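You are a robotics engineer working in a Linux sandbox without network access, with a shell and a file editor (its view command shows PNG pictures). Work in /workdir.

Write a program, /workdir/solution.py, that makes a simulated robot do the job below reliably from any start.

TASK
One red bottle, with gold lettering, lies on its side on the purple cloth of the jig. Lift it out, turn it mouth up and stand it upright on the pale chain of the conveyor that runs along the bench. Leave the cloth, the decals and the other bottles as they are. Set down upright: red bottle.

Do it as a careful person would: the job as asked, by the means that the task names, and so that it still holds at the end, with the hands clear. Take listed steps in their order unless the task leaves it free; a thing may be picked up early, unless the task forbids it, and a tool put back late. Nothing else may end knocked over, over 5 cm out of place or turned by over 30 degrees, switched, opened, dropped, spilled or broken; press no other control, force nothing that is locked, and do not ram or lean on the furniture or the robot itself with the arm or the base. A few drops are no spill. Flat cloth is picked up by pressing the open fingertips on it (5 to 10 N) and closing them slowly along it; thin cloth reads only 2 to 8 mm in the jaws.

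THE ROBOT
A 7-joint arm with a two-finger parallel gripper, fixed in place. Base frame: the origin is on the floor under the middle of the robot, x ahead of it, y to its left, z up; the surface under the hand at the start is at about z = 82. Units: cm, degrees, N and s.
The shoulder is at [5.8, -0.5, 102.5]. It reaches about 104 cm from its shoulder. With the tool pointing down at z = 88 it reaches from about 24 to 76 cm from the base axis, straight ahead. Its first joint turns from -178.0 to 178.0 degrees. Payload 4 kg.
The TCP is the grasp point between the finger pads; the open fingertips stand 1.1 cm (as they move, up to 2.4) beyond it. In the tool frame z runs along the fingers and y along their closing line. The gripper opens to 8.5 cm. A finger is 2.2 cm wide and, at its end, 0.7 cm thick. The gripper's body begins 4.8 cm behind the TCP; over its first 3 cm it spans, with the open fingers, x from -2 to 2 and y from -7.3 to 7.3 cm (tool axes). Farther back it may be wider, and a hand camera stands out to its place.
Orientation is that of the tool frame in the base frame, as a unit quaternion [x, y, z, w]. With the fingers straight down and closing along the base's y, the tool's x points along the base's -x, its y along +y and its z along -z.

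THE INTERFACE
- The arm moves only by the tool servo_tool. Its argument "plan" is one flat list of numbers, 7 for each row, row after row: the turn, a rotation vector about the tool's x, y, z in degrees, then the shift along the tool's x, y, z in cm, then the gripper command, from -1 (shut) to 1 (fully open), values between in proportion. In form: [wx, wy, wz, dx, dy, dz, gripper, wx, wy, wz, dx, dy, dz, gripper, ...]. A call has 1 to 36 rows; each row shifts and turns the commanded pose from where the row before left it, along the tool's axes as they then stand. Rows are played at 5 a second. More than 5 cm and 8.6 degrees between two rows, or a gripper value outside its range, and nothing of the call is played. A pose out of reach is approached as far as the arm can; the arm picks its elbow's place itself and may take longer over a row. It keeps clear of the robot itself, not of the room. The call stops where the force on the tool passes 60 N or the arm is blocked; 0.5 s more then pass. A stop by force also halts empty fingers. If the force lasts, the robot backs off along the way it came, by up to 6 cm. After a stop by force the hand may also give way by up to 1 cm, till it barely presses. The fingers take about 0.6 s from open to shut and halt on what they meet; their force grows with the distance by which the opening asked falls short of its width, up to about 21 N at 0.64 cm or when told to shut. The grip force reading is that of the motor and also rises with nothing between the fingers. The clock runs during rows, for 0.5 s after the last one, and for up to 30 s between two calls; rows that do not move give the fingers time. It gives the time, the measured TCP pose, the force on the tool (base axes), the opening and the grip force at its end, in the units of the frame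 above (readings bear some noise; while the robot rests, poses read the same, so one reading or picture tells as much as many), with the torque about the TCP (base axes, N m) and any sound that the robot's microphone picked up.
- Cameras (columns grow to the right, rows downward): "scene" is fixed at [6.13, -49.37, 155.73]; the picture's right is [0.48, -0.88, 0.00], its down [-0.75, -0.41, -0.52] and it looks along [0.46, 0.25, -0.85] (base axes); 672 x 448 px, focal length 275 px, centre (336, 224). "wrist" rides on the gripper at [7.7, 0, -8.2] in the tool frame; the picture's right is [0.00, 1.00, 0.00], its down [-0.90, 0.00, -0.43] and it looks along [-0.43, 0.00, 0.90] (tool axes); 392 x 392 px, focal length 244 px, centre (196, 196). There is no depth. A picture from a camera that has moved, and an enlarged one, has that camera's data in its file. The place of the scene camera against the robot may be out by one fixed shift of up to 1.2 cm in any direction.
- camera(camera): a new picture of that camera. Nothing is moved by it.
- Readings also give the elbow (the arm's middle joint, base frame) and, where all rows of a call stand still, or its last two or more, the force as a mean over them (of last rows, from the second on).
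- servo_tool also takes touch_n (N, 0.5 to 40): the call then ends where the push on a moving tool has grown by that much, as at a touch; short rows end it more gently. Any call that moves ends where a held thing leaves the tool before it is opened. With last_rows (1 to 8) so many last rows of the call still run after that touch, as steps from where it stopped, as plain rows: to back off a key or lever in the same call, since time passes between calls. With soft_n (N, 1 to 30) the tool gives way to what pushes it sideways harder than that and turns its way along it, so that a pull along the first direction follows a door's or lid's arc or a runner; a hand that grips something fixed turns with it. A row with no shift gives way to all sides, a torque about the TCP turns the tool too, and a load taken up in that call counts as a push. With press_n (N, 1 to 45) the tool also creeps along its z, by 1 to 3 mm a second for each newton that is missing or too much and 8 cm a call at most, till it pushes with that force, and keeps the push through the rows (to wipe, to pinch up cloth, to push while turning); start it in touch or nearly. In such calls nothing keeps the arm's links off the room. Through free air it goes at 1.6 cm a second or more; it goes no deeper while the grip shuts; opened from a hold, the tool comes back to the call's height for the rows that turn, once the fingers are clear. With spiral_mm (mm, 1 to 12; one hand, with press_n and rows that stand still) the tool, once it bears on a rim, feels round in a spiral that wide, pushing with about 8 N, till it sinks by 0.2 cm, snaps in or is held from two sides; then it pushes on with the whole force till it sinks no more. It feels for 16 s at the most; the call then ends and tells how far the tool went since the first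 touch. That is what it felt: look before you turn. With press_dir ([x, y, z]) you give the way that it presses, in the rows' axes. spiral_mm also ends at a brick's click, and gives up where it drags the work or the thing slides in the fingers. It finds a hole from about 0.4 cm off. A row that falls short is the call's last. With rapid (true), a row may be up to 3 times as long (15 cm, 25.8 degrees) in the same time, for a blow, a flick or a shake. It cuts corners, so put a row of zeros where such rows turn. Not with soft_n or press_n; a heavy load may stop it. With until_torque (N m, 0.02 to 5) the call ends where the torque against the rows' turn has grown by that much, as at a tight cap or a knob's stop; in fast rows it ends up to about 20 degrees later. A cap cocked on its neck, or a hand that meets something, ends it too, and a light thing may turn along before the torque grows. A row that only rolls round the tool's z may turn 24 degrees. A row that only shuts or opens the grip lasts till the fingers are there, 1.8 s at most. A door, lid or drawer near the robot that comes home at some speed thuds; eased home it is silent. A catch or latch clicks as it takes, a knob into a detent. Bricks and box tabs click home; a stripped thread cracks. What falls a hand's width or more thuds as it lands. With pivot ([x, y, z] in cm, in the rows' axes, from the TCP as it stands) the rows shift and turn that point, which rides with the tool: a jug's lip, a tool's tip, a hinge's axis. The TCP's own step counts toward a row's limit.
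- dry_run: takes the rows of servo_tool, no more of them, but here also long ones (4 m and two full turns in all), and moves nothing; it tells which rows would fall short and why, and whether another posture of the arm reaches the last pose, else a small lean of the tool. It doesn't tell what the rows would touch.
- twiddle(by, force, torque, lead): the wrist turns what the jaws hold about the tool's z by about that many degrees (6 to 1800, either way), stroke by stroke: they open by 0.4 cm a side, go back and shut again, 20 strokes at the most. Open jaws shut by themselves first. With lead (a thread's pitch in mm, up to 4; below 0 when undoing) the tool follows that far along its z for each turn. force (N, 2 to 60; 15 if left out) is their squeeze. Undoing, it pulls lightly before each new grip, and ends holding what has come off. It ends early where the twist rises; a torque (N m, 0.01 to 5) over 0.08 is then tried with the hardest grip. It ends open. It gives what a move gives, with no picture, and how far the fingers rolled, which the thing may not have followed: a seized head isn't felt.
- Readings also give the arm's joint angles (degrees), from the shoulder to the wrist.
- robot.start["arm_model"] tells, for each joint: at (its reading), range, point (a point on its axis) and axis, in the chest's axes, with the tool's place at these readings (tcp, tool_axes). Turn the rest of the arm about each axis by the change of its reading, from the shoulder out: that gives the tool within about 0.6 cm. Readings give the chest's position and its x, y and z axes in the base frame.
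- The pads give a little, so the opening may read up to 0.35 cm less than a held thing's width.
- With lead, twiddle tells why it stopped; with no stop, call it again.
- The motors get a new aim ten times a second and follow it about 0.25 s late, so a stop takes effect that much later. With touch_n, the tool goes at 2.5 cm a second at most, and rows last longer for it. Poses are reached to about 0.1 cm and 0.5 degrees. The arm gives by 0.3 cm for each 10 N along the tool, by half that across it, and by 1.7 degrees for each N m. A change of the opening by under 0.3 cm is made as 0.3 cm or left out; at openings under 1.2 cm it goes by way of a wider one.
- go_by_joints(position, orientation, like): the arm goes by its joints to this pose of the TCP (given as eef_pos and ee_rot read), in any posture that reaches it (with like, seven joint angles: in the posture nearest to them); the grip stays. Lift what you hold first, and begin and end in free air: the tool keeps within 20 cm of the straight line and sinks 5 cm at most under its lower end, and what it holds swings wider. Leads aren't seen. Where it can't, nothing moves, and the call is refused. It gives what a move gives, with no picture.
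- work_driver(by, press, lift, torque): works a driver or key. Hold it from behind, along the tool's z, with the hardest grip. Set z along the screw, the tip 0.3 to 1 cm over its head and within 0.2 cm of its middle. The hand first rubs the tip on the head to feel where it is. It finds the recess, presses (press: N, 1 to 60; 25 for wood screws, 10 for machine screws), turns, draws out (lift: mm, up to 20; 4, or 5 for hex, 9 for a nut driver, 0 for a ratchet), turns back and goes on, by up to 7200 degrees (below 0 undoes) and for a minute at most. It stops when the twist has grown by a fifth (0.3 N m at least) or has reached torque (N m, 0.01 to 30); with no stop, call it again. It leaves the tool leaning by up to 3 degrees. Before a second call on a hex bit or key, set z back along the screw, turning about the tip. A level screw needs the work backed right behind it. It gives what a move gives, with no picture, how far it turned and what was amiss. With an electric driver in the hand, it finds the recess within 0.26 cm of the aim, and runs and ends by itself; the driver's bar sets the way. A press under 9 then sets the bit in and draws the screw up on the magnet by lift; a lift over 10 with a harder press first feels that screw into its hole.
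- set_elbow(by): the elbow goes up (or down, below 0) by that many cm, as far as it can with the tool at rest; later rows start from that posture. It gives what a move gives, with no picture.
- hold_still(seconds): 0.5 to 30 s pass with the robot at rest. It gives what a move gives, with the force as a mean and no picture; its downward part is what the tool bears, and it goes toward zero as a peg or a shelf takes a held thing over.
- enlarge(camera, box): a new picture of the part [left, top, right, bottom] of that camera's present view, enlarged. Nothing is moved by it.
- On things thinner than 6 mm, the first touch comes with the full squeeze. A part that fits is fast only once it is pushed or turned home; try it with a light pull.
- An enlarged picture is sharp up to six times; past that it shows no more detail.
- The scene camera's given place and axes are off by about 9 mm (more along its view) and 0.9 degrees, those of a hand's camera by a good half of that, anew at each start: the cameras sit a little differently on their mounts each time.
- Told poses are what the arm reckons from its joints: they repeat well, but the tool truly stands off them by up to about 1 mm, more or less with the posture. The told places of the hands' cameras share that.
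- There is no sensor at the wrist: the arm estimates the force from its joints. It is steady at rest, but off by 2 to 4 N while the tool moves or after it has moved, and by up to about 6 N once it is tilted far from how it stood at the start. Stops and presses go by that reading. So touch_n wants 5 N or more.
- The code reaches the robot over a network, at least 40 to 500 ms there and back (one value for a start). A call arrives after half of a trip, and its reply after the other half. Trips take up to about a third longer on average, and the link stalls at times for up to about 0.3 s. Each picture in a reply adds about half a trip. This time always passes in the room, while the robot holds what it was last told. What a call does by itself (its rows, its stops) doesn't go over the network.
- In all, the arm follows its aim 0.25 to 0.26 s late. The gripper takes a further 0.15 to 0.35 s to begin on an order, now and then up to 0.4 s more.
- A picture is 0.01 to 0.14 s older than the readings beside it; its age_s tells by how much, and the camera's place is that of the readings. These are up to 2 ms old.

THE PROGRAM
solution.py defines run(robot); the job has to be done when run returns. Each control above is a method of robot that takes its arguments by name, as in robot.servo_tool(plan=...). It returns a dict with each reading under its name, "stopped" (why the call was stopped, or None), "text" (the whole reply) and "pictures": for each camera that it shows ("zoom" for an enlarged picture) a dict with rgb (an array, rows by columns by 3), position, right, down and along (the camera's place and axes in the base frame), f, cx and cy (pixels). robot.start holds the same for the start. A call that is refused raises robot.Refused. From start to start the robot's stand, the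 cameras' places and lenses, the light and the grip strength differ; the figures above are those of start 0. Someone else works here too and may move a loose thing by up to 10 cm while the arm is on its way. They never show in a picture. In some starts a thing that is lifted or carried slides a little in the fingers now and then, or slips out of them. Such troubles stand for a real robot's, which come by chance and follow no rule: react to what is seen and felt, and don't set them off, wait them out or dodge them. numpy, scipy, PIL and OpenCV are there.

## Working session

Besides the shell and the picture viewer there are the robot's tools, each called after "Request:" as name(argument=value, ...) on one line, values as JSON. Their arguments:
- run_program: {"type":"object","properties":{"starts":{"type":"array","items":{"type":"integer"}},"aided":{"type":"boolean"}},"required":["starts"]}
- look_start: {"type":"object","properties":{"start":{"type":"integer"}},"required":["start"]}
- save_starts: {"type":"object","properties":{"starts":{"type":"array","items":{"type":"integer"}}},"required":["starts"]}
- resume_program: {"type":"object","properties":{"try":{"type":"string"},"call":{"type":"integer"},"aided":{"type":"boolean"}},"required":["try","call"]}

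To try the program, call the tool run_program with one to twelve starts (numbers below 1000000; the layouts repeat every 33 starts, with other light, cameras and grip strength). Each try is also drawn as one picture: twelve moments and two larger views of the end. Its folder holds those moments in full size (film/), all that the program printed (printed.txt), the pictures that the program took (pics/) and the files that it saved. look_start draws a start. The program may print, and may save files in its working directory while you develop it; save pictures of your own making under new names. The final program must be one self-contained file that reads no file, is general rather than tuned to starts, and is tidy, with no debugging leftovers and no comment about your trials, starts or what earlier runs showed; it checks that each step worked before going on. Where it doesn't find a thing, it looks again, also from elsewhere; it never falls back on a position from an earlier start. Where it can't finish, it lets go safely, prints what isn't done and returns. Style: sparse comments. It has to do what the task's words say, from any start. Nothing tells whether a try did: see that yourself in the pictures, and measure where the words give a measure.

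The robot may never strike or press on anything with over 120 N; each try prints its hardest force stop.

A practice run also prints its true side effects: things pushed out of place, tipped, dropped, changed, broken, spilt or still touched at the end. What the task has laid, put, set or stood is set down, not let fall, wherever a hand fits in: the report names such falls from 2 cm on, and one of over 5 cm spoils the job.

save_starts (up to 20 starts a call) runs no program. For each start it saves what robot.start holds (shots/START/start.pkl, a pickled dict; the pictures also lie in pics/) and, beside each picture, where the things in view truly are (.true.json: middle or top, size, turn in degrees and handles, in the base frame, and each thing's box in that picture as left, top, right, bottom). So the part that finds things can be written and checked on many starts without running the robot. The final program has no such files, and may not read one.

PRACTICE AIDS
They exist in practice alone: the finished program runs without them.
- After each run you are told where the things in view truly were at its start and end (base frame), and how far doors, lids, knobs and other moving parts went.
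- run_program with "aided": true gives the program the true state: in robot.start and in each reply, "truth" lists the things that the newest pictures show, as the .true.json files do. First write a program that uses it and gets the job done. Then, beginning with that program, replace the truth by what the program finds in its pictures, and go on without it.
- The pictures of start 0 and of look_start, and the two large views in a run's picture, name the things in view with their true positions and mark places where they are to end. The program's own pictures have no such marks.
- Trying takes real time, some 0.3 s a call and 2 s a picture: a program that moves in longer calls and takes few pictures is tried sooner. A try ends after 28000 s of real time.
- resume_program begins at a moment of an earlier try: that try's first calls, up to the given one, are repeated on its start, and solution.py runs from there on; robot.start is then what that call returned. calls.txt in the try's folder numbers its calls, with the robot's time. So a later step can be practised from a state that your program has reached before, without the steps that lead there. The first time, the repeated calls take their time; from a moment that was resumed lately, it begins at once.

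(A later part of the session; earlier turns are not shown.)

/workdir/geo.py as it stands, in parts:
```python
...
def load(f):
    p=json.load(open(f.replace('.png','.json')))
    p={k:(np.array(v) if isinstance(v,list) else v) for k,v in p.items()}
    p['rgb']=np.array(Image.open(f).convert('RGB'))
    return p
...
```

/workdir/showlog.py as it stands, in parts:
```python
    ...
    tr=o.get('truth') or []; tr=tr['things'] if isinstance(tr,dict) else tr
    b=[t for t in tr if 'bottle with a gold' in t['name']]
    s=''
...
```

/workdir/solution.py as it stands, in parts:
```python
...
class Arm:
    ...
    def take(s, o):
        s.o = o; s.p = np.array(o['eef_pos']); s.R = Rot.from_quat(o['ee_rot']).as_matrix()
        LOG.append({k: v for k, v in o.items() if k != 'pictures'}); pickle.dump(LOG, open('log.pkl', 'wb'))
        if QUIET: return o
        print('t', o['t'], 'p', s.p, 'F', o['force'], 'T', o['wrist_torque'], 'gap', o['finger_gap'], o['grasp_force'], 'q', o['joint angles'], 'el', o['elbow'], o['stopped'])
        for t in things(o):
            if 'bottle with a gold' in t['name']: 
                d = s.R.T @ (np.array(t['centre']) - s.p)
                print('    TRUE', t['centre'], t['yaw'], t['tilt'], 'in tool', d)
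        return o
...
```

View /workdir/tmp/a.png

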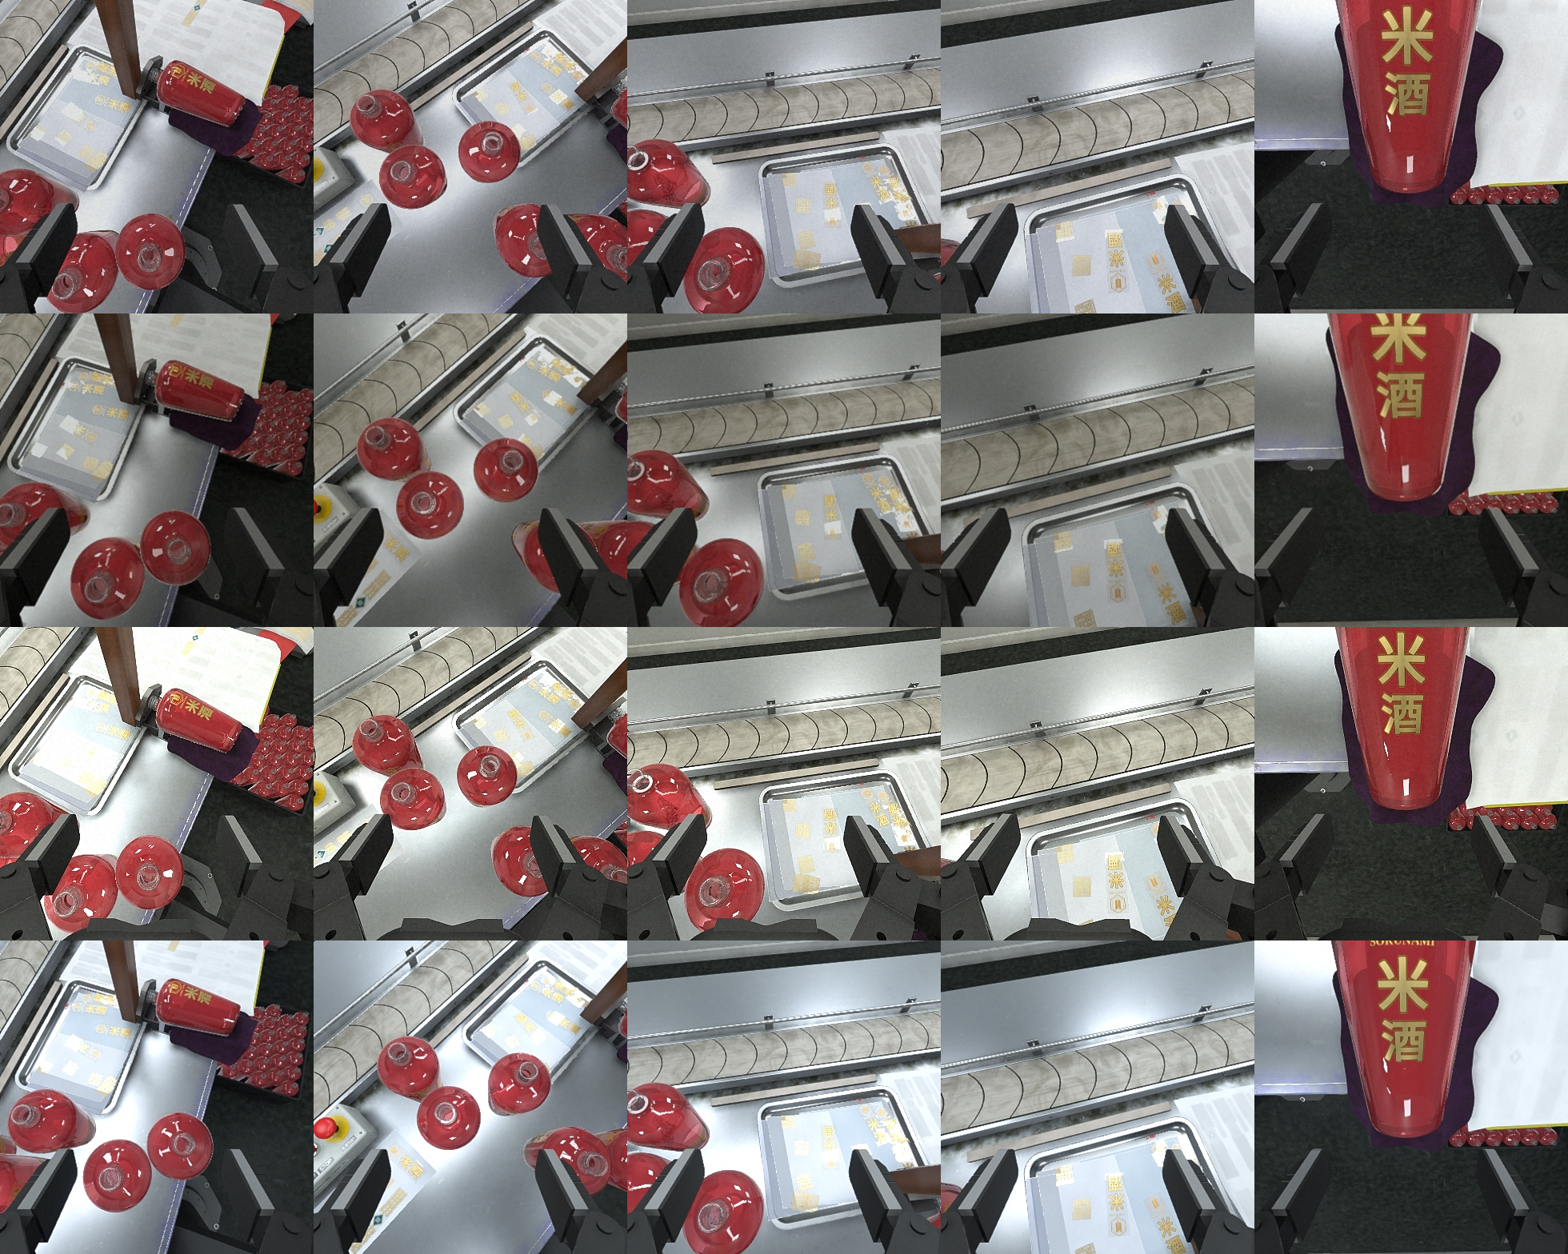

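```bash
cd /workdir; mkdir -p src; cat > src/a_vision.py <<'EOF'
"""Lift the lying red bottle out of the jig and stand it on the conveyor's chain.

The bottle is wider than the jaws except near its base, so it is taken there,
from above and with the palm against its side, and set down with a level hand.
"""
from collections import namedtuple

import cv2
import numpy as np
from scipy import ndimage as ndi
from scipy.optimize import least_squares
from scipy.spatial.transform import Rotation

BENCH_Z = 82.0
UP = np.array([0.0, 0.0, 1.0])
# (height, radius) of the bottle's red body
PROFILE = np.array([(0.0, 3.15), (0.15, 3.36), (0.5, 3.52), (1.4, 3.66), (4.4, 3.99), (8.4, 4.39), (12.4, 4.72),
                    (13.6, 4.76), (15.2, 4.66), (16.4, 4.40), (17.3, 3.90), (17.9, 3.0), (18.3, 1.8)])
HEIGHT = 20.8
GRIP_AT = 4.2        # TCP above the bottle's base
PALM_DEPTH = 0.9     # the axis lies this far behind the TCP when the palm touches
SET_PITCH = 5.0      # keeps the wrist off the bench while setting down
FINGER_ZONE = np.array([(0, 392), (0, 275), (70, 225), (125, 225), (130, 290), (105, 355), (287, 355),
                        (262, 290), (267, 225), (322, 225), (392, 275), (392, 392)])

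Bottle = namedtuple('Bottle', 'base axis')
Chain = namedtuple('Chain', 'centre across along')


class Trouble(Exception):
    pass


def unit(v):
    return v / np.linalg.norm(v, axis=-1, keepdims=True)


def level(heading):
    return np.array([np.cos(np.radians(heading)), np.sin(np.radians(heading)), 0.0])


def heading_of(v):
    return np.degrees(np.arctan2(v[1], v[0]))


def angle(a, b):
    return np.degrees(np.arccos(np.clip(a @ b, -1, 1)))


def turn(vector):
    return Rotation.from_rotvec(vector, degrees=True).as_matrix()


def tool(heading, pitch):
    """Tool axes pointing along heading and pitch degrees down, camera on top."""
    return turn([0, 0, heading]) @ turn([0, pitch, 0]) @ np.array([[0, 0, 1.0], [0, -1, 0], [1, 0, 0]])


def sample(image, uv):
    return ndi.map_coordinates(image, [uv[..., 1] - 0.5, uv[..., 0] - 0.5], order=1, mode='nearest')


def grid(xs, ys, z):
    x, y = np.meshgrid(xs, ys, indexing='ij')
    return np.stack([x, y, np.full_like(x, z, dtype=float)], -1)


# ---------------------------------------------------------------- pictures

def white_gain(pictures):
    px = np.vstack([p['rgb'].reshape(-1, 3) for p in pictures]).astype(float)
    grey = px[(px.min(1) > 45) & (px.max(1) < 245) & (px.min(1) > 0.6 * px.max(1))]
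    return np.median(grey.mean(1, keepdims=True) / grey, axis=0) if len(grey) > 200 else np.ones(3)


class View:
    """A picture with its camera and soft colour masks. hand: the TCP pose, for wrist pictures."""

    def __init__(self, picture, gain, hand=None):
        self.picture, self.hand = picture, hand
        self.position = np.array(picture['position'], float)
        self.axes = np.array([picture['right'], picture['down'], picture['along']], float)
        self.f, self.middle = picture['f'], np.array([picture['cx'], picture['cy']], float)
        raw = picture['rgb'].astype(np.float32)
        rgb = cv2.GaussianBlur(raw * np.float32(gain), (0, 0), 0.7)
        r, g, b = np.moveaxis(rgb, -1, 0)
        self.log = np.log(rgb.mean(-1) + 10)
        warm = np.clip(((r - np.maximum(g, b)) / (r + 12) - 0.05) / 0.25, 0, 1)
        tan = np.clip(((g - b) / (np.abs(r - g) + 4) - 0.1) / 0.15, 0, 1)
        self.red = warm * (1 - tan)
        self.brown = np.clip(((r - b) / (r + 12) - 0.15) / 0.15, 0, 1) * tan * (r > 1.15 * g)
        r, g, b = np.moveaxis(cv2.GaussianBlur(rgb, (0, 0), 1.5), -1, 0)
        self.purple = ((np.minimum(r, b) > 1.25 * g + 2) & (b > 0.85 * r) & (b < 1.8 * r)).astype(np.float32)
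        self.usable = np.zeros(raw.shape[:2], np.float32)
        self.usable[2:-2, 2:-2] = 1
        if hand is not None:
            cv2.fillPoly(self.usable, [FINGER_ZONE.astype(np.int32)], 0)

    def remount(self, offset):
        self.position = self.picture['position'] + self.hand[1] @ offset
        return self

    def project(self, points):
        d = (points - self.position) @ self.axes.T
        return self.middle + self.f * d[..., :2] / np.maximum(d[..., 2:], 1e-3)

    def read(self, image, points):
        """Values of image at these places, and which of them are in sight."""
        uv = self.project(points)
        return sample(image, uv), sample(self.usable, uv) > 0.99


def camera_offset(views, gap):
    """How far the wrist camera sits off its told place (tool axes), from the outline of the finger pads."""
    bright = np.log(cv2.GaussianBlur(np.max([v.picture['rgb'].max(-1) for v in views], 0).astype(np.float32),
                                     (0, 0), 0.7) + 25)
    view = views[0]
    tcp, axes = view.hand
    points, outward = [], []
    for side in (-1, 1):
        y = side * gap / 2
        corners = np.array([(1.1, y + side * 0.6, 1.1), (1.1, y, 1.1), (-1.1, y, 1.1), (-1.1, y, -2.6)])
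        for a, b, count in zip(corners, corners[1:], (10, 10, 14)):
            line = tcp + np.linspace(a, b, count + 2)[1:-1] @ axes.T
            du, dv = unit(view.project(line[-1]) - view.project(line[0]))
            points.append(line)
            outward.append(np.tile([-side * dv, side * du], (count, 1)))
    points, outward = np.vstack(points), np.vstack(outward)
    best = np.zeros(3)
    for span, width in ((1.2, 2.0), (0.2, 1.0)):
        steps = np.linspace(-span, span, 21)
        trial = best + np.stack(np.meshgrid(steps, steps, steps), -1).reshape(-1, 3)
        uv = view.project(points - (trial @ axes.T)[:, None] + view.position - view.picture['position'])
        step = sample(bright, uv + width * outward) - sample(bright, uv - width * outward)
        score = np.tanh(step).mean(1)
        best = trial[score.argmax()]
    return best, score.max()


# ---------------------------------------------------------------- the bottle

def frame_of(axis):
    side = unit(np.cross(axis, np.eye(3)[np.abs(axis).argmin()]))
    return np.array([side, np.cross(axis, side), axis])


def outline(view, bottle, spacing=5.0):
    """Points of the bottle on its silhouette, their pixels and the outward normals there."""
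    phi = np.linspace(0, 2 * np.pi, 90, endpoint=False)
    rings = np.vstack([np.c_[r * np.cos(phi), r * np.sin(phi), np.full(90, h)] for h, r in PROFILE])
    rings = bottle.base + rings @ frame_of(bottle.axis)
    rings = rings[(rings - view.position) @ view.axes[2] > 1.0]
    if len(rings) < 20:
        return np.zeros((0, 3)), np.zeros((0, 2)), np.zeros((0, 2))
    uv = view.project(rings)
    hull = cv2.convexHull(uv.astype(np.float32), returnPoints=False)[:, 0]
    hull = np.r_[hull, hull[0]]
    edges = np.diff(uv[hull], axis=0)
    run = np.r_[0, np.cumsum(np.linalg.norm(edges, axis=1))]
    at = np.arange(0, run[-1], max(spacing, run[-1] / 1500))
    k = np.searchsorted(run, at, side='right') - 1
    points = rings[hull[k]] + ((at - run[k]) / np.diff(run)[k])[:, None] * (rings[hull[k + 1]] - rings[hull[k]])
    pixels, normals = view.project(points), unit(edges[k])[:, ::-1] * [1, -1]
    seen = sample(view.usable, pixels) > 0.99
    return points[seen], pixels[seen], normals[seen]


def red_edge(view, pixels, normals, reach):
    """Distance along each normal to where the red ends, and how sharply it does."""
    t = np.arange(-reach - 3, reach + 3.01, 0.5)
    line = sample(view.red, pixels[:, None] + t[:, None] * normals[:, None])
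    kernel = np.r_[np.linspace(0.3, 1, 6), 0, -np.linspace(1, 0.3, 6)]
    step = ndi.correlate1d(line, kernel / kernel[:6].sum(), axis=1)[:, 6:-6]
    k = (step * (1 - 0.3 * (t[6:-6] / reach) ** 2)).argmax(1)
    return t[6:-6][k], step[np.arange(len(k)), k]


def fit_bottle(views, start, slack=(3, 3, 3, 20), reaches=(12, 8, 5, 3, 3)):
    """Match the silhouette to the red edges. slack: how far base (x, y, z) and axis may be off."""
    side = frame_of(start.axis)[:2]
    scale = np.r_[slack, slack[3]]

    def posed(x):
        spin = turn(x[3:] @ side)
        return spin, Bottle(start.base + x[:3], spin @ start.axis)

    x = np.zeros(5)
    for reach in reaches:
        spin, bottle = posed(x)
        matches = []
        for view in views:
            points, pixels, normals = outline(view, bottle)
            if len(points):
                shift, sharp = red_edge(view, pixels, normals, reach)
                ok = sharp > 0.2
                matches.append((view, (points[ok] - bottle.base) @ spin, (pixels + shift[:, None] * normals)[ok],
                                normals[ok]))

        def misfit(x):
            spin, bottle = posed(x)
            return np.concatenate([x / scale] + [((view.project(bottle.base + own @ spin.T) - goal) * normals).sum(1)
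                                                 for view, own, goal, normals in matches])

        x = least_squares(misfit, x, loss='cauchy', f_scale=reach / 3, max_nfev=12).x
    return posed(x)[1]


def support(views, bottle):
    """Share of the visible silhouette that lies on an edge of red, in the worst view that shows it."""
    shares = []
    for view in views:
        _, pixels, normals = outline(view, bottle)
        if len(pixels) >= 20:
            shift, sharp = red_edge(view, pixels, normals, 4)
            shares.append(np.mean((sharp > 0.3) & (np.abs(shift) < 2.6)))
    return min(shares, default=0.0)


def lying_guesses(views, around, radius, count=5):
    """Poses where the outline of a lying bottle best matches the red of all views."""
    cell = 0.75
    steps = np.arange(-radius - 12, radius + 12, cell)
    places = grid(around[0] + steps, around[1] + steps, BENCH_Z + 6)
    red, seen = zip(*[v.read(v.red, places) for v in views])
    plan = np.where(np.any(seen, 0), np.where(seen, red, 1).min(0), 0.35).astype(np.float32)
    near = grid(*[np.arange(-18, 19) * cell] * 2, 0)
    scores = []
    headings = np.arange(0, 360, 10)
    for heading in headings:
        h, off = near @ level(heading) + 9, np.abs(near @ level(heading + 90))
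        inside = (h > 0) & (h < 18) & (off < np.interp(h, *PROFILE.T))
        rim = ndi.binary_dilation(inside, iterations=4) & ~ndi.binary_dilation(inside)
        scores.append(cv2.filter2D(plan, -1, np.float32(inside / inside.sum() - 0.7 * rim / rim.sum()),
                                   borderType=cv2.BORDER_CONSTANT))
    scores = np.array(scores)
    best = scores.max(0)
    peaks = np.argwhere((best == ndi.maximum_filter(best, 9)) & (best > 0.35))
    guesses = []
    for i, j in sorted(peaks, key=lambda p: -best[tuple(p)])[:count]:
        axis = level(headings[scores[:, i, j].argmax()])
        guesses += [Bottle(places[i, j] - 9 * a, a) for a in (axis, -axis)]
    return guesses


def find_lying(views, around, radius):
    found = []
    for guess in lying_guesses(views, around, radius):
        bottle = fit_bottle(views, guess, slack=(3, 3, 1, 10))
        middle = bottle.base + 9 * bottle.axis
        plausible = abs(bottle.axis[2]) < 0.25 and 3 < middle[2] - BENCH_Z < 9.5
        if plausible and np.linalg.norm((middle - around)[:2]) < radius:
            found.append((support(views, bottle), bottle))
    score, bottle = max(found, key=lambda f: f[0], default=(0, None))
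    return bottle if score > 0.6 else None


def find_cloth(view):
    """Rough place of the purple cloth that has something red on it."""
    places = grid(np.arange(-40, 100.0), np.arange(-100, 100.0), BENCH_Z + 3)
    purple, seen = view.read(view.purple, places)
    red = view.read(view.red, places)[0] * seen
    purple = ndi.binary_opening(purple * seen > 0.5)
    score = ndi.gaussian_filter(purple * 1.0, 6) * np.minimum(ndi.gaussian_filter(red, 6), 0.2)
    return places[np.unravel_index(score.argmax(), score.shape)] if score.max() > 0.01 else None


# ---------------------------------------------------------------- the surroundings

def columns(views, colour, heights, least):
    """Floor cells over which every view that sees them shows this colour all the way up."""
    places = grid(np.arange(-10, 105, 0.5), np.arange(-90, 90, 0.5), 0)
    votes, veto = np.zeros(places.shape[:2]), np.zeros(places.shape[:2], bool)
    for view in views:
        mask = cv2.morphologyEx(getattr(view, colour), cv2.MORPH_CLOSE, np.ones((5, 5)))
        value, seen = np.moveaxis([view.read(mask, places + z * UP) for z in heights], 1, 0)
        count = seen.sum(0)
        hit = ((value > 0.4) * seen).sum(0) > 0.7 * count
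        votes += hit & (count >= 3)
        veto |= ~hit & (count >= 2)
    cells = ndi.binary_opening((votes >= least) & ~veto, np.ones((3, 3)))
    labels, count = ndi.label(cells)
    return [places[labels == k] for k in range(1, count + 1)]


def find_post(views, near):
    posts = [c.mean(0) for c in columns(views, 'brown', BENCH_Z + np.arange(7, 28, 1.5), 2)]
    post = min(posts, key=lambda p: np.linalg.norm((p - near)[:2]), default=None)
    return post if post is not None and np.linalg.norm((post - near)[:2]) < 30 else None


def find_standing(views):
    cells = [c for c in columns(views, 'red', BENCH_Z + np.arange(8, 17.0), 2) if len(c) > 40]
    return np.vstack(cells) if cells else np.zeros((0, 3))


def joints_map(view, places):
    """Thin dark lines that cross the second axis of a top view."""
    log, seen = view.read(view.log, places)
    lines = cv2.morphologyEx(log, cv2.MORPH_BLACKHAT, np.ones((1, 9)))
    seen = ndi.binary_erosion(seen & (view.read(view.red, places)[0] < 0.1), np.ones((1, 9)))
    return np.minimum(lines, 0.4) * seen, seen


def chain_in(view, z):
    """The band of evenly spaced joints in one view, if it lies at height z."""
    cell = 0.2
    steps = np.arange(-36, 36, cell)
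    ray = view.axes[2] - 0.2 * view.axes[1]
    middle = view.position + ray * (z - view.position[2]) / ray[2]
    flat = grid(steps, steps, 0)
    log, seen = view.read(view.log, middle + flat)
    gx, gy = [ndi.gaussian_filter(log, 1.5, order=o) * ndi.binary_erosion(seen, iterations=6) for o in ((1, 0), (0, 1))]
    bins = np.round(2 * np.degrees(np.arctan2(gy, gx))).astype(int) % 360
    votes = np.bincount(bins.ravel(), np.hypot(gx, gy).ravel(), 360)
    heading = ndi.gaussian_filter1d(votes, 2, mode='wrap').argmax() / 2
    found = []
    for heading in (heading, heading + 90):
        across = level(heading) * np.sign(level(heading) @ middle)
        along = np.cross(UP, across)
        lines, seen = joints_map(view, middle + flat[..., :1] * across + flat[..., 1:2] * along)
        count = np.maximum(seen.sum(1, keepdims=True), 30 / cell)
        lines = (lines - lines.sum(1, keepdims=True) / count) * seen
        waves = np.exp(2j * np.pi * steps[:, None] / np.arange(5, 11, 0.05))
        power = np.min([np.abs(lines @ waves ** k) for k in (1, 2)], 0) / count
        band = ndi.uniform_filter1d(power, int(10 / cell), axis=0)
        row, period = np.unravel_index(band.argmax(), band.shape)
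        strong = ndi.binary_closing(power[:, period] > 0.45 * band.max(), np.ones(5))
        labels = ndi.label(strong)[0]
        rows = steps[(labels == labels[row]) & strong]
        if len(rows) and 9 < np.ptp(rows) < 14:
            found.append((band.max(), Chain(middle + rows.mean() * across, across, along)))
    score, chain = max(found, key=lambda f: f[0], default=(0, None))
    return chain if score > 0.003 else None


def find_chain(first, second):
    """The chain, at the height where its joints coincide in two views."""
    heights = BENCH_Z + np.arange(0, 9, 0.1)
    z = heights.mean()
    for _ in range(2):
        chain = chain_in(second, z)
        if chain is None:
            return None
        flat = grid(np.arange(-4.5, 4.5, 0.2), np.arange(-25, 25, 0.2), 0)
        strip = flat[..., :1] * chain.across + flat[..., 1:2] * chain.along
        ray = chain.centre - second.position
        match = []
        for height in heights:
            places = second.position + ray * (height - second.position[2]) / ray[2] + strip
            (a, seen_a), (b, seen_b) = joints_map(first, places), joints_map(second, places)
            both = seen_a & seen_b
            match.append(np.corrcoef(a[both], b[both])[0, 1] if both.sum() > 2000 else 0)
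        if max(match) < 0.4:
            return None
        z = heights[np.argmax(match)]
    return chain_in(second, z)
EOF
cat > t_vis.py <<'EOF'
import sys,pickle,time,json
exec(open('src/a_vision.py').read())
np.set_printoptions(precision=2,suppress=True,linewidth=170)
def truth(v,name='bottle with a gold'):
    return [t for t in v['truth'] if name in t['name']][0]
for s in (0,1,2,3,4):
    V=pickle.load(open(f'runs/006_start{s}/views.pkl','rb'))
    g=white_gain([V[k] for k in ('v1','v2')])
    W={k:View(v,g,(v['p'],v['R'])) for k,v in V.items() if k not in('start','lost')}
    t=time.time(); off,sc=camera_offset([W[k] for k in ('v1','v2','v3','v4')],V['v1']['gap'])
    for w in W.values(): w.remount(off)
    print(s,'gain',g,'off',off,round(sc,2),round(time.time()-t,2))
    c=np.array(truth(V['v1'])['centre']); o=c-[30.7,-50.7,88.5]
    sp=V['start']['pictures']['scene']; hint=find_cloth(View(sp,white_gain([sp])))
    t=time.time(); b=find_lying([W['v1']],hint,25)
    def rep(b): return (b.base+10.4*b.axis-c, round(heading_of(b.axis),1), round(np.degrees(np.arcsin(b.axis[2])),1)) if b else None
    print('  hint',hint-c,'v1',rep(b),round(time.time()-t,2))
    for ks in (['v1','v5'],['v5','v6'],['v1','v5','v6']):
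        b2=fit_bottle([W[k] for k in ks],b); print('  ',ks,rep(b2),[round(support([W[k]],b2),2) for k in ks])
    S=[W[k] for k in ('v1','v2','v3','v4','v5')]
    t=time.time(); post=find_post(S,c); print('   post',post-o if post is not None else None,[ (x.mean(0)-o)[:2].round(1).tolist()+[len(x)] for x in columns(S,'red',BENCH_Z+np.arange(8,17.),2)],round(time.time()-t,2))
    t=time.time(); ch=find_chain(W['v3'],W['v4']); print('   chain',(ch.centre-o,ch.across) if ch else None,round(time.time()-t,2))
EOF
python3 t_vis.py
```

```text
0 gain [1.02 1.   0.98] off [0.18 0.48 0.76] 0.49 0.27
  hint [-11.7  -1.3  -3.5] v1 (array([-0.11, -0.04,  0.  ]), np.float64(1.0), np.float64(4.5)) 0.29
   ['v1', 'v5'] (array([ 0.01, -0.15,  0.1 ]), np.float64(-0.8), np.float64(2.0)) [np.float64(1.0), np.float64(1.0)]
   ['v5', 'v6'] (array([-0.22, -0.06, -0.56]), np.float64(-0.5), np.float64(-2.9)) [np.float64(0.74), np.float64(1.0)]
   ['v1', 'v5', 'v6'] (array([-0.19, -0.08, -0.47]), np.float64(-0.6), np.float64(-2.2)) [np.float64(0.9), np.float64(0.75), np.float64(1.0)]
   post [ 44.27 -47.41   0.  ] [[25.6, -48.8, 18], [31.1, -11.8, 26], [46.8, -17.7, 172], [61.7, -6.4, 292]] 1.4
   chain (array([ 78.51, -39.6 ,  85.5 ]), array([ 1.  , -0.02, -0.  ])) 1.25
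1 gain [1.04 0.99 0.98] off [-0.2  -0.18 -0.18] 0.48 0.23
  hint [-10.7  -1.3  -3.5] v1 (array([-0.18, -0.49, -0.07]), np.float64(2.8), np.float64(5.3)) 0.31
   ['v1', 'v5'] (array([ 0.07, -0.19,  0.21]), np.float64(-1.0), np.float64(1.9)) [np.float64(1.0), np.float64(1.0)]
   ['v5', 'v6'] (array([-0.36, -0.15, -0.71]), np.float64(-1.2), np.float64(-1.3)) [np.float64(0.75), np.float64(0.99)]
   ['v1', 'v5', 'v6'] (array([-0.07, -0.11, -0.18]), np.float64(-0.9), np.float64(0.2)) [np.float64(0.93), np.float64(0.81), np.float64(0.92)]
   post [ 44.24 -46.61   0.  ] [[27.3, -20.3, 65], [46.2, -17.5, 221], [61.8, -7.1, 270]] 1.38
   chain (array([ 78.22, -38.6 ,  86.  ]), array([1., 0., 0.])) 1.21
2 gain [1.   0.99 1.01] off [-0.62  0.6   0.98] 0.47 0.23
  hint [-9.7 -0.3 -3.5] v1 (array([-0.05, -0.37,  0.02]), np.float64(2.4), np.float64(5.0)) 0.26
   ['v1', 'v5'] (array([0.08, 0.01, 0.34]), np.float64(-1.5), np.float64(1.2)) [np.float64(1.0), np.float64(0.92)]
   ['v5', 'v6'] (array([-0.27,  0.01, -0.66]), np.float64(-1.5), np.float64(-2.7)) [np.float64(0.81), np.float64(0.98)]
   ['v1', 'v5', 'v6'] (array([-0.23,  0.01, -0.59]), np.float64(-1.5), np.float64(-2.8)) [np.float64(0.39), np.float64(0.83), np.float64(0.96)]
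   post [ 44.47 -47.38   0.  ] [[25.6, -48.6, 24], [46.7, -17.9, 162], [61.7, -6.7, 291]] 1.38
   chain (array([ 78.47, -39.64,  85.6 ]), array([1., 0., 0.])) 1.23
3 gain [1.   0.98 1.02] off [-0.18  0.6  -0.26] 0.48 0.3
  hint [-10.7  -4.3  -3.5] v1 (array([-0.3 ,  0.52, -0.02]), np.float64(-0.5), np.float64(2.6)) 0.2
   ['v1', 'v5'] (array([ 0.11, -0.06, -0.6 ]), np.float64(-1.3), np.float64(1.8)) [np.float64(0.88), np.float64(0.86)]
   ['v5', 'v6'] (array([-0.44, -0.05, -0.77]), np.float64(-1.0), np.float64(-3.9)) [np.float64(0.73), np.float64(1.0)]
   ['v1', 'v5', 'v6'] (array([-0.48, -0.05, -0.78]), np.float64(-1.2), np.float64(-2.9)) [np.float64(0.9), np.float64(0.73), np.float64(1.0)]
   post [ 44.38 -47.8    0.  ] [[25.5, -48.5, 15], [30.4, -11.5, 42], [46.4, -17.4, 198], [61.5, -6.4, 304]] 1.37
   chain (array([ 78.38, -39.23,  85.1 ]), array([ 1.  , -0.02, -0.  ])) 1.07
4 gain [1.06 1.   0.95] off [0.5  0.5  0.74] 0.47 0.21
  hint [-12.7   1.7  -3.5] v1 (array([ 0.08, -0.03, -0.41]), np.float64(3.0), np.float64(5.8)) 0.27
   ['v1', 'v5'] (array([ 0.01,  0.04, -0.11]), np.float64(-0.9), np.float64(1.2)) [np.float64(0.95), np.float64(1.0)]
   ['v5', 'v6'] (array([-0.02, -0.04, -0.17]), np.float64(-0.9), np.float64(-1.6)) [np.float64(0.96), np.float64(1.0)]
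   ['v1', 'v5', 'v6'] (array([-0.04, -0.03, -0.19]), np.float64(-0.9), np.float64(-1.3)) [np.float64(0.82), np.float64(0.95), np.float64(1.0)]
   post [ 44.38 -46.17   0.  ] [[26.7, -21.2, 26], [46.8, -17.4, 174], [61.7, -6.4, 271]] 1.42
   chain (array([ 78.66, -39.71,  84.9 ]), array([1., 0., 0.])) 1.46
```

```bash
cd /workdir; ls; ls runs; cat src/a_vision.py
```

```text
geo.py
kin.py
lib.txt
mont.py
pics
runs
shots
showlog.py
solution.py
src
start0
t_vis.py
tmp
002_start1
003_start1
003_start17
003_start9
004_start9
005_start9
006_start0
006_start1
006_start2
006_start3
006_start4
006_start5
"""Lift the lying red bottle out of the jig and stand it on the conveyor's chain.

The bottle is wider than the jaws except near its base, so it is taken there,
from above and with the palm against its side, and set down with a level hand.
"""
from collections import namedtuple

import cv2
import numpy as np
from scipy import ndimage as ndi
from scipy.optimize import least_squares
from scipy.spatial.transform import Rotation

BENCH_Z = 82.0
UP = np.array([0.0, 0.0, 1.0])
# (height, radius) of the bottle's red body
PROFILE = np.array([(0.0, 3.15), (0.15, 3.36), (0.5, 3.52), (1.4, 3.66), (4.4, 3.99), (8.4, 4.39), (12.4, 4.72),
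                    (13.6, 4.76), (15.2, 4.66), (16.4, 4.40), (17.3, 3.90), (17.9, 3.0), (18.3, 1.8)])
HEIGHT = 20.8
GRIP_AT = 4.2        # TCP above the bottle's base
PALM_DEPTH = 0.9     # the axis lies this far behind the TCP when the palm touches
SET_PITCH = 5.0      # keeps the wrist off the bench while setting down
FINGER_ZONE = np.array([(0, 392), (0, 275), (70, 225), (125, 225), (130, 290), (105, 355), (287, 355),
                        (262, 290), (267, 225), (322, 225), (392, 275), (392, 392)])

Bottle = namedtuple('Bottle', 'base axis')
Chain = namedtuple('Chain', 'centre across along')


class Trouble(Exception):
    pass


def unit(v):
    return v / np.linalg.norm(v, axis=-1, keepdims=True)


def level(heading):
    return np.array([np.cos(np.radians(heading)), np.sin(np.radians(heading)), 0.0])


def heading_of(v):
    return np.degrees(np.arctan2(v[1], v[0]))


def angle(a, b):
    return np.degrees(np.arccos(np.clip(a @ b, -1, 1)))


def turn(vector):
    return Rotation.from_rotvec(vector, degrees=True).as_matrix()


def tool(heading, pitch):
    """Tool axes pointing along heading and pitch degrees down, camera on top."""
    return turn([0, 0, heading]) @ turn([0, pitch, 0]) @ np.array([[0, 0, 1.0], [0, -1, 0], [1, 0, 0]])


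def sample(image, uv):
    return ndi.map_coordinates(image, [uv[..., 1] - 0.5, uv[..., 0] - 0.5], order=1, mode='nearest')


def grid(xs, ys, z):
    x, y = np.meshgrid(xs, ys, indexing='ij')
    return np.stack([x, y, np.full_like(x, z, dtype=float)], -1)


# ---------------------------------------------------------------- pictures

def white_gain(pictures):
    px = np.vstack([p['rgb'].reshape(-1, 3) for p in pictures]).astype(float)
    grey = px[(px.min(1) > 45) & (px.max(1) < 245) & (px.min(1) > 0.6 * px.max(1))]
    return np.median(grey.mean(1, keepdims=True) / grey, axis=0) if len(grey) > 200 else np.ones(3)


class View:
    """A picture with its camera and soft colour masks. hand: the TCP pose, for wrist pictures."""

    def __init__(self, picture, gain, hand=None):
        self.picture, self.hand = picture, hand
        self.position = np.array(picture['position'], float)
        self.axes = np.array([picture['right'], picture['down'], picture['along']], float)
        self.f, self.middle = picture['f'], np.array([picture['cx'], picture['cy']], float)
        raw = picture['rgb'].astype(np.float32)
        rgb = cv2.GaussianBlur(raw * np.float32(gain), (0, 0), 0.7)
        r, g, b = np.moveaxis(rgb, -1, 0)
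        self.log = np.log(rgb.mean(-1) + 10)
        warm = np.clip(((r - np.maximum(g, b)) / (r + 12) - 0.05) / 0.25, 0, 1)
        tan = np.clip(((g - b) / (np.abs(r - g) + 4) - 0.1) / 0.15, 0, 1)
        self.red = warm * (1 - tan)
        self.brown = np.clip(((r - b) / (r + 12) - 0.15) / 0.15, 0, 1) * tan * (r > 1.15 * g)
        r, g, b = np.moveaxis(cv2.GaussianBlur(rgb, (0, 0), 1.5), -1, 0)
        self.purple = ((np.minimum(r, b) > 1.25 * g + 2) & (b > 0.85 * r) & (b < 1.8 * r)).astype(np.float32)
        self.usable = np.zeros(raw.shape[:2], np.float32)
        self.usable[2:-2, 2:-2] = 1
        if hand is not None:
            cv2.fillPoly(self.usable, [FINGER_ZONE.astype(np.int32)], 0)

    def remount(self, offset):
        self.position = self.picture['position'] + self.hand[1] @ offset
        return self

    def project(self, points):
        d = (points - self.position) @ self.axes.T
        return self.middle + self.f * d[..., :2] / np.maximum(d[..., 2:], 1e-3)

    def read(self, image, points):
        """Values of image at these places, and which of them are in sight."""
        uv = self.project(points)
        return sample(image, uv), sample(self.usable, uv) > 0.99


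def camera_offset(views, gap):
    """How far the wrist camera sits off its told place (tool axes), from the outline of the finger pads."""
    bright = np.log(cv2.GaussianBlur(np.max([v.picture['rgb'].max(-1) for v in views], 0).astype(np.float32),
                                     (0, 0), 0.7) + 25)
    view = views[0]
    tcp, axes = view.hand
    points, outward = [], []
    for side in (-1, 1):
        y = side * gap / 2
        corners = np.array([(1.1, y + side * 0.6, 1.1), (1.1, y, 1.1), (-1.1, y, 1.1), (-1.1, y, -2.6)])
        for a, b, count in zip(corners, corners[1:], (10, 10, 14)):
            line = tcp + np.linspace(a, b, count + 2)[1:-1] @ axes.T
            du, dv = unit(view.project(line[-1]) - view.project(line[0]))
            points.append(line)
            outward.append(np.tile([-side * dv, side * du], (count, 1)))
    points, outward = np.vstack(points), np.vstack(outward)
    best = np.zeros(3)
    for span, width in ((1.2, 2.0), (0.2, 1.0)):
        steps = np.linspace(-span, span, 21)
        trial = best + np.stack(np.meshgrid(steps, steps, steps), -1).reshape(-1, 3)
        uv = view.project(points - (trial @ axes.T)[:, None] + view.position - view.picture['position'])
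        step = sample(bright, uv + width * outward) - sample(bright, uv - width * outward)
        score = np.tanh(step).mean(1)
        best = trial[score.argmax()]
    return best, score.max()


# ---------------------------------------------------------------- the bottle

def frame_of(axis):
    side = unit(np.cross(axis, np.eye(3)[np.abs(axis).argmin()]))
    return np.array([side, np.cross(axis, side), axis])


def outline(view, bottle, spacing=5.0):
    """Points of the bottle on its silhouette, their pixels and the outward normals there."""
    phi = np.linspace(0, 2 * np.pi, 90, endpoint=False)
    rings = np.vstack([np.c_[r * np.cos(phi), r * np.sin(phi), np.full(90, h)] for h, r in PROFILE])
    rings = bottle.base + rings @ frame_of(bottle.axis)
    rings = rings[(rings - view.position) @ view.axes[2] > 1.0]
    if len(rings) < 20:
        return np.zeros((0, 3)), np.zeros((0, 2)), np.zeros((0, 2))
    uv = view.project(rings)
    hull = cv2.convexHull(uv.astype(np.float32), returnPoints=False)[:, 0]
    hull = np.r_[hull, hull[0]]
    edges = np.diff(uv[hull], axis=0)
    run = np.r_[0, np.cumsum(np.linalg.norm(edges, axis=1))]
    at = np.arange(0, run[-1], max(spacing, run[-1] / 1500))
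    k = np.searchsorted(run, at, side='right') - 1
    points = rings[hull[k]] + ((at - run[k]) / np.diff(run)[k])[:, None] * (rings[hull[k + 1]] - rings[hull[k]])
    pixels, normals = view.project(points), unit(edges[k])[:, ::-1] * [1, -1]
    seen = sample(view.usable, pixels) > 0.99
    return points[seen], pixels[seen], normals[seen]


def red_edge(view, pixels, normals, reach):
    """Distance along each normal to where the red ends, and how sharply it does."""
    t = np.arange(-reach - 3, reach + 3.01, 0.5)
    line = sample(view.red, pixels[:, None] + t[:, None] * normals[:, None])
    kernel = np.r_[np.linspace(0.3, 1, 6), 0, -np.linspace(1, 0.3, 6)]
    step = ndi.correlate1d(line, kernel / kernel[:6].sum(), axis=1)[:, 6:-6]
    k = (step * (1 - 0.3 * (t[6:-6] / reach) ** 2)).argmax(1)
    return t[6:-6][k], step[np.arange(len(k)), k]


def fit_bottle(views, start, slack=(3, 3, 3, 20), reaches=(12, 8, 5, 3, 3)):
    """Match the silhouette to the red edges. slack: how far base (x, y, z) and axis may be off."""
    side = frame_of(start.axis)[:2]
    scale = np.r_[slack, slack[3]]

    def posed(x):
        spin = turn(x[3:] @ side)
        return spin, Bottle(start.base + x[:3], spin @ start.axis)

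    x = np.zeros(5)
    for reach in reaches:
        spin, bottle = posed(x)
        matches = []
        for view in views:
            points, pixels, normals = outline(view, bottle)
            if len(points):
                shift, sharp = red_edge(view, pixels, normals, reach)
                ok = sharp > 0.2
                matches.append((view, (points[ok] - bottle.base) @ spin, (pixels + shift[:, None] * normals)[ok],
                                normals[ok]))

        def misfit(x):
            spin, bottle = posed(x)
            return np.concatenate([x / scale] + [((view.project(bottle.base + own @ spin.T) - goal) * normals).sum(1)
                                                 for view, own, goal, normals in matches])

        x = least_squares(misfit, x, loss='cauchy', f_scale=reach / 3, max_nfev=12).x
    return posed(x)[1]


def support(views, bottle):
    """Share of the visible silhouette that lies on an edge of red, in the worst view that shows it."""
    shares = []
    for view in views:
        _, pixels, normals = outline(view, bottle)
        if len(pixels) >= 20:
            shift, sharp = red_edge(view, pixels, normals, 4)
            shares.append(np.mean((sharp > 0.3) & (np.abs(shift) < 2.6)))
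    return min(shares, default=0.0)


def lying_guesses(views, around, radius, count=5):
    """Poses where the outline of a lying bottle best matches the red of all views."""
    cell = 0.75
    steps = np.arange(-radius - 12, radius + 12, cell)
    places = grid(around[0] + steps, around[1] + steps, BENCH_Z + 6)
    red, seen = zip(*[v.read(v.red, places) for v in views])
    plan = np.where(np.any(seen, 0), np.where(seen, red, 1).min(0), 0.35).astype(np.float32)
    near = grid(*[np.arange(-18, 19) * cell] * 2, 0)
    scores = []
    headings = np.arange(0, 360, 10)
    for heading in headings:
        h, off = near @ level(heading) + 9, np.abs(near @ level(heading + 90))
        inside = (h > 0) & (h < 18) & (off < np.interp(h, *PROFILE.T))
        rim = ndi.binary_dilation(inside, iterations=4) & ~ndi.binary_dilation(inside)
        scores.append(cv2.filter2D(plan, -1, np.float32(inside / inside.sum() - 0.7 * rim / rim.sum()),
                                   borderType=cv2.BORDER_CONSTANT))
    scores = np.array(scores)
    best = scores.max(0)
    peaks = np.argwhere((best == ndi.maximum_filter(best, 9)) & (best > 0.35))
    guesses = []
    for i, j in sorted(peaks, key=lambda p: -best[tuple(p)])[:count]:
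        axis = level(headings[scores[:, i, j].argmax()])
        guesses += [Bottle(places[i, j] - 9 * a, a) for a in (axis, -axis)]
    return guesses


def find_lying(views, around, radius):
    found = []
    for guess in lying_guesses(views, around, radius):
        bottle = fit_bottle(views, guess, slack=(3, 3, 1, 10))
        middle = bottle.base + 9 * bottle.axis
        plausible = abs(bottle.axis[2]) < 0.25 and 3 < middle[2] - BENCH_Z < 9.5
        if plausible and np.linalg.norm((middle - around)[:2]) < radius:
            found.append((support(views, bottle), bottle))
    score, bottle = max(found, key=lambda f: f[0], default=(0, None))
    return bottle if score > 0.6 else None


def find_cloth(view):
    """Rough place of the purple cloth that has something red on it."""
    places = grid(np.arange(-40, 100.0), np.arange(-100, 100.0), BENCH_Z + 3)
    purple, seen = view.read(view.purple, places)
    red = view.read(view.red, places)[0] * seen
    purple = ndi.binary_opening(purple * seen > 0.5)
    score = ndi.gaussian_filter(purple * 1.0, 6) * np.minimum(ndi.gaussian_filter(red, 6), 0.2)
    return places[np.unravel_index(score.argmax(), score.shape)] if score.max() > 0.01 else None


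# ---------------------------------------------------------------- the surroundings

def columns(views, colour, heights, least):
    """Floor cells over which every view that sees them shows this colour all the way up."""
    places = grid(np.arange(-10, 105, 0.5), np.arange(-90, 90, 0.5), 0)
    votes, veto = np.zeros(places.shape[:2]), np.zeros(places.shape[:2], bool)
    for view in views:
        mask = cv2.morphologyEx(getattr(view, colour), cv2.MORPH_CLOSE, np.ones((5, 5)))
        value, seen = np.moveaxis([view.read(mask, places + z * UP) for z in heights], 1, 0)
        count = seen.sum(0)
        hit = ((value > 0.4) * seen).sum(0) > 0.7 * count
        votes += hit & (count >= 3)
        veto |= ~hit & (count >= 2)
    cells = ndi.binary_opening((votes >= least) & ~veto, np.ones((3, 3)))
    labels, count = ndi.label(cells)
    return [places[labels == k] for k in range(1, count + 1)]


def find_post(views, near):
    posts = [c.mean(0) for c in columns(views, 'brown', BENCH_Z + np.arange(7, 28, 1.5), 2)]
    post = min(posts, key=lambda p: np.linalg.norm((p - near)[:2]), default=None)
    return post if post is not None and np.linalg.norm((post - near)[:2]) < 30 else None


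def find_standing(views):
    cells = [c for c in columns(views, 'red', BENCH_Z + np.arange(8, 17.0), 2) if len(c) > 40]
    return np.vstack(cells) if cells else np.zeros((0, 3))


def joints_map(view, places):
    """Thin dark lines that cross the second axis of a top view."""
    log, seen = view.read(view.log, places)
    lines = cv2.morphologyEx(log, cv2.MORPH_BLACKHAT, np.ones((1, 9)))
    seen = ndi.binary_erosion(seen & (view.read(view.red, places)[0] < 0.1), np.ones((1, 9)))
    return np.minimum(lines, 0.4) * seen, seen


def chain_in(view, z):
    """The band of evenly spaced joints in one view, if it lies at height z."""
    cell = 0.2
    steps = np.arange(-36, 36, cell)
    ray = view.axes[2] - 0.2 * view.axes[1]
    middle = view.position + ray * (z - view.position[2]) / ray[2]
    flat = grid(steps, steps, 0)
    log, seen = view.read(view.log, middle + flat)
    gx, gy = [ndi.gaussian_filter(log, 1.5, order=o) * ndi.binary_erosion(seen, iterations=6) for o in ((1, 0), (0, 1))]
    bins = np.round(2 * np.degrees(np.arctan2(gy, gx))).astype(int) % 360
    votes = np.bincount(bins.ravel(), np.hypot(gx, gy).ravel(), 360)
    heading = ndi.gaussian_filter1d(votes, 2, mode='wrap').argmax() / 2
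    found = []
    for heading in (heading, heading + 90):
        across = level(heading) * np.sign(level(heading) @ middle)
        along = np.cross(UP, across)
        lines, seen = joints_map(view, middle + flat[..., :1] * across + flat[..., 1:2] * along)
        count = np.maximum(seen.sum(1, keepdims=True), 30 / cell)
        lines = (lines - lines.sum(1, keepdims=True) / count) * seen
        waves = np.exp(2j * np.pi * steps[:, None] / np.arange(5, 11, 0.05))
        power = np.min([np.abs(lines @ waves ** k) for k in (1, 2)], 0) / count
        band = ndi.uniform_filter1d(power, int(10 / cell), axis=0)
        row, period = np.unravel_index(band.argmax(), band.shape)
        strong = ndi.binary_closing(power[:, period] > 0.45 * band.max(), np.ones(5))
        labels = ndi.label(strong)[0]
        rows = steps[(labels == labels[row]) & strong]
        if len(rows) and 9 < np.ptp(rows) < 14:
            found.append((band.max(), Chain(middle + rows.mean() * across, across, along)))
    score, chain = max(found, key=lambda f: f[0], default=(0, None))
    return chain if score > 0.003 else None


def find_chain(first, second):
    """The chain, at the height where its joints coincide in two views."""
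    heights = BENCH_Z + np.arange(0, 9, 0.1)
    z = heights.mean()
    for _ in range(2):
        chain = chain_in(second, z)
        if chain is None:
            return None
        flat = grid(np.arange(-4.5, 4.5, 0.2), np.arange(-25, 25, 0.2), 0)
        strip = flat[..., :1] * chain.across + flat[..., 1:2] * chain.along
        ray = chain.centre - second.position
        match = []
        for height in heights:
            places = second.position + ray * (height - second.position[2]) / ray[2] + strip
            (a, seen_a), (b, seen_b) = joints_map(first, places), joints_map(second, places)
            both = seen_a & seen_b
            match.append(np.corrcoef(a[both], b[both])[0, 1] if both.sum() > 2000 else 0)
        if max(match) < 0.4:
            return None
        z = heights[np.argmax(match)]
    return chain_in(second, z)
```

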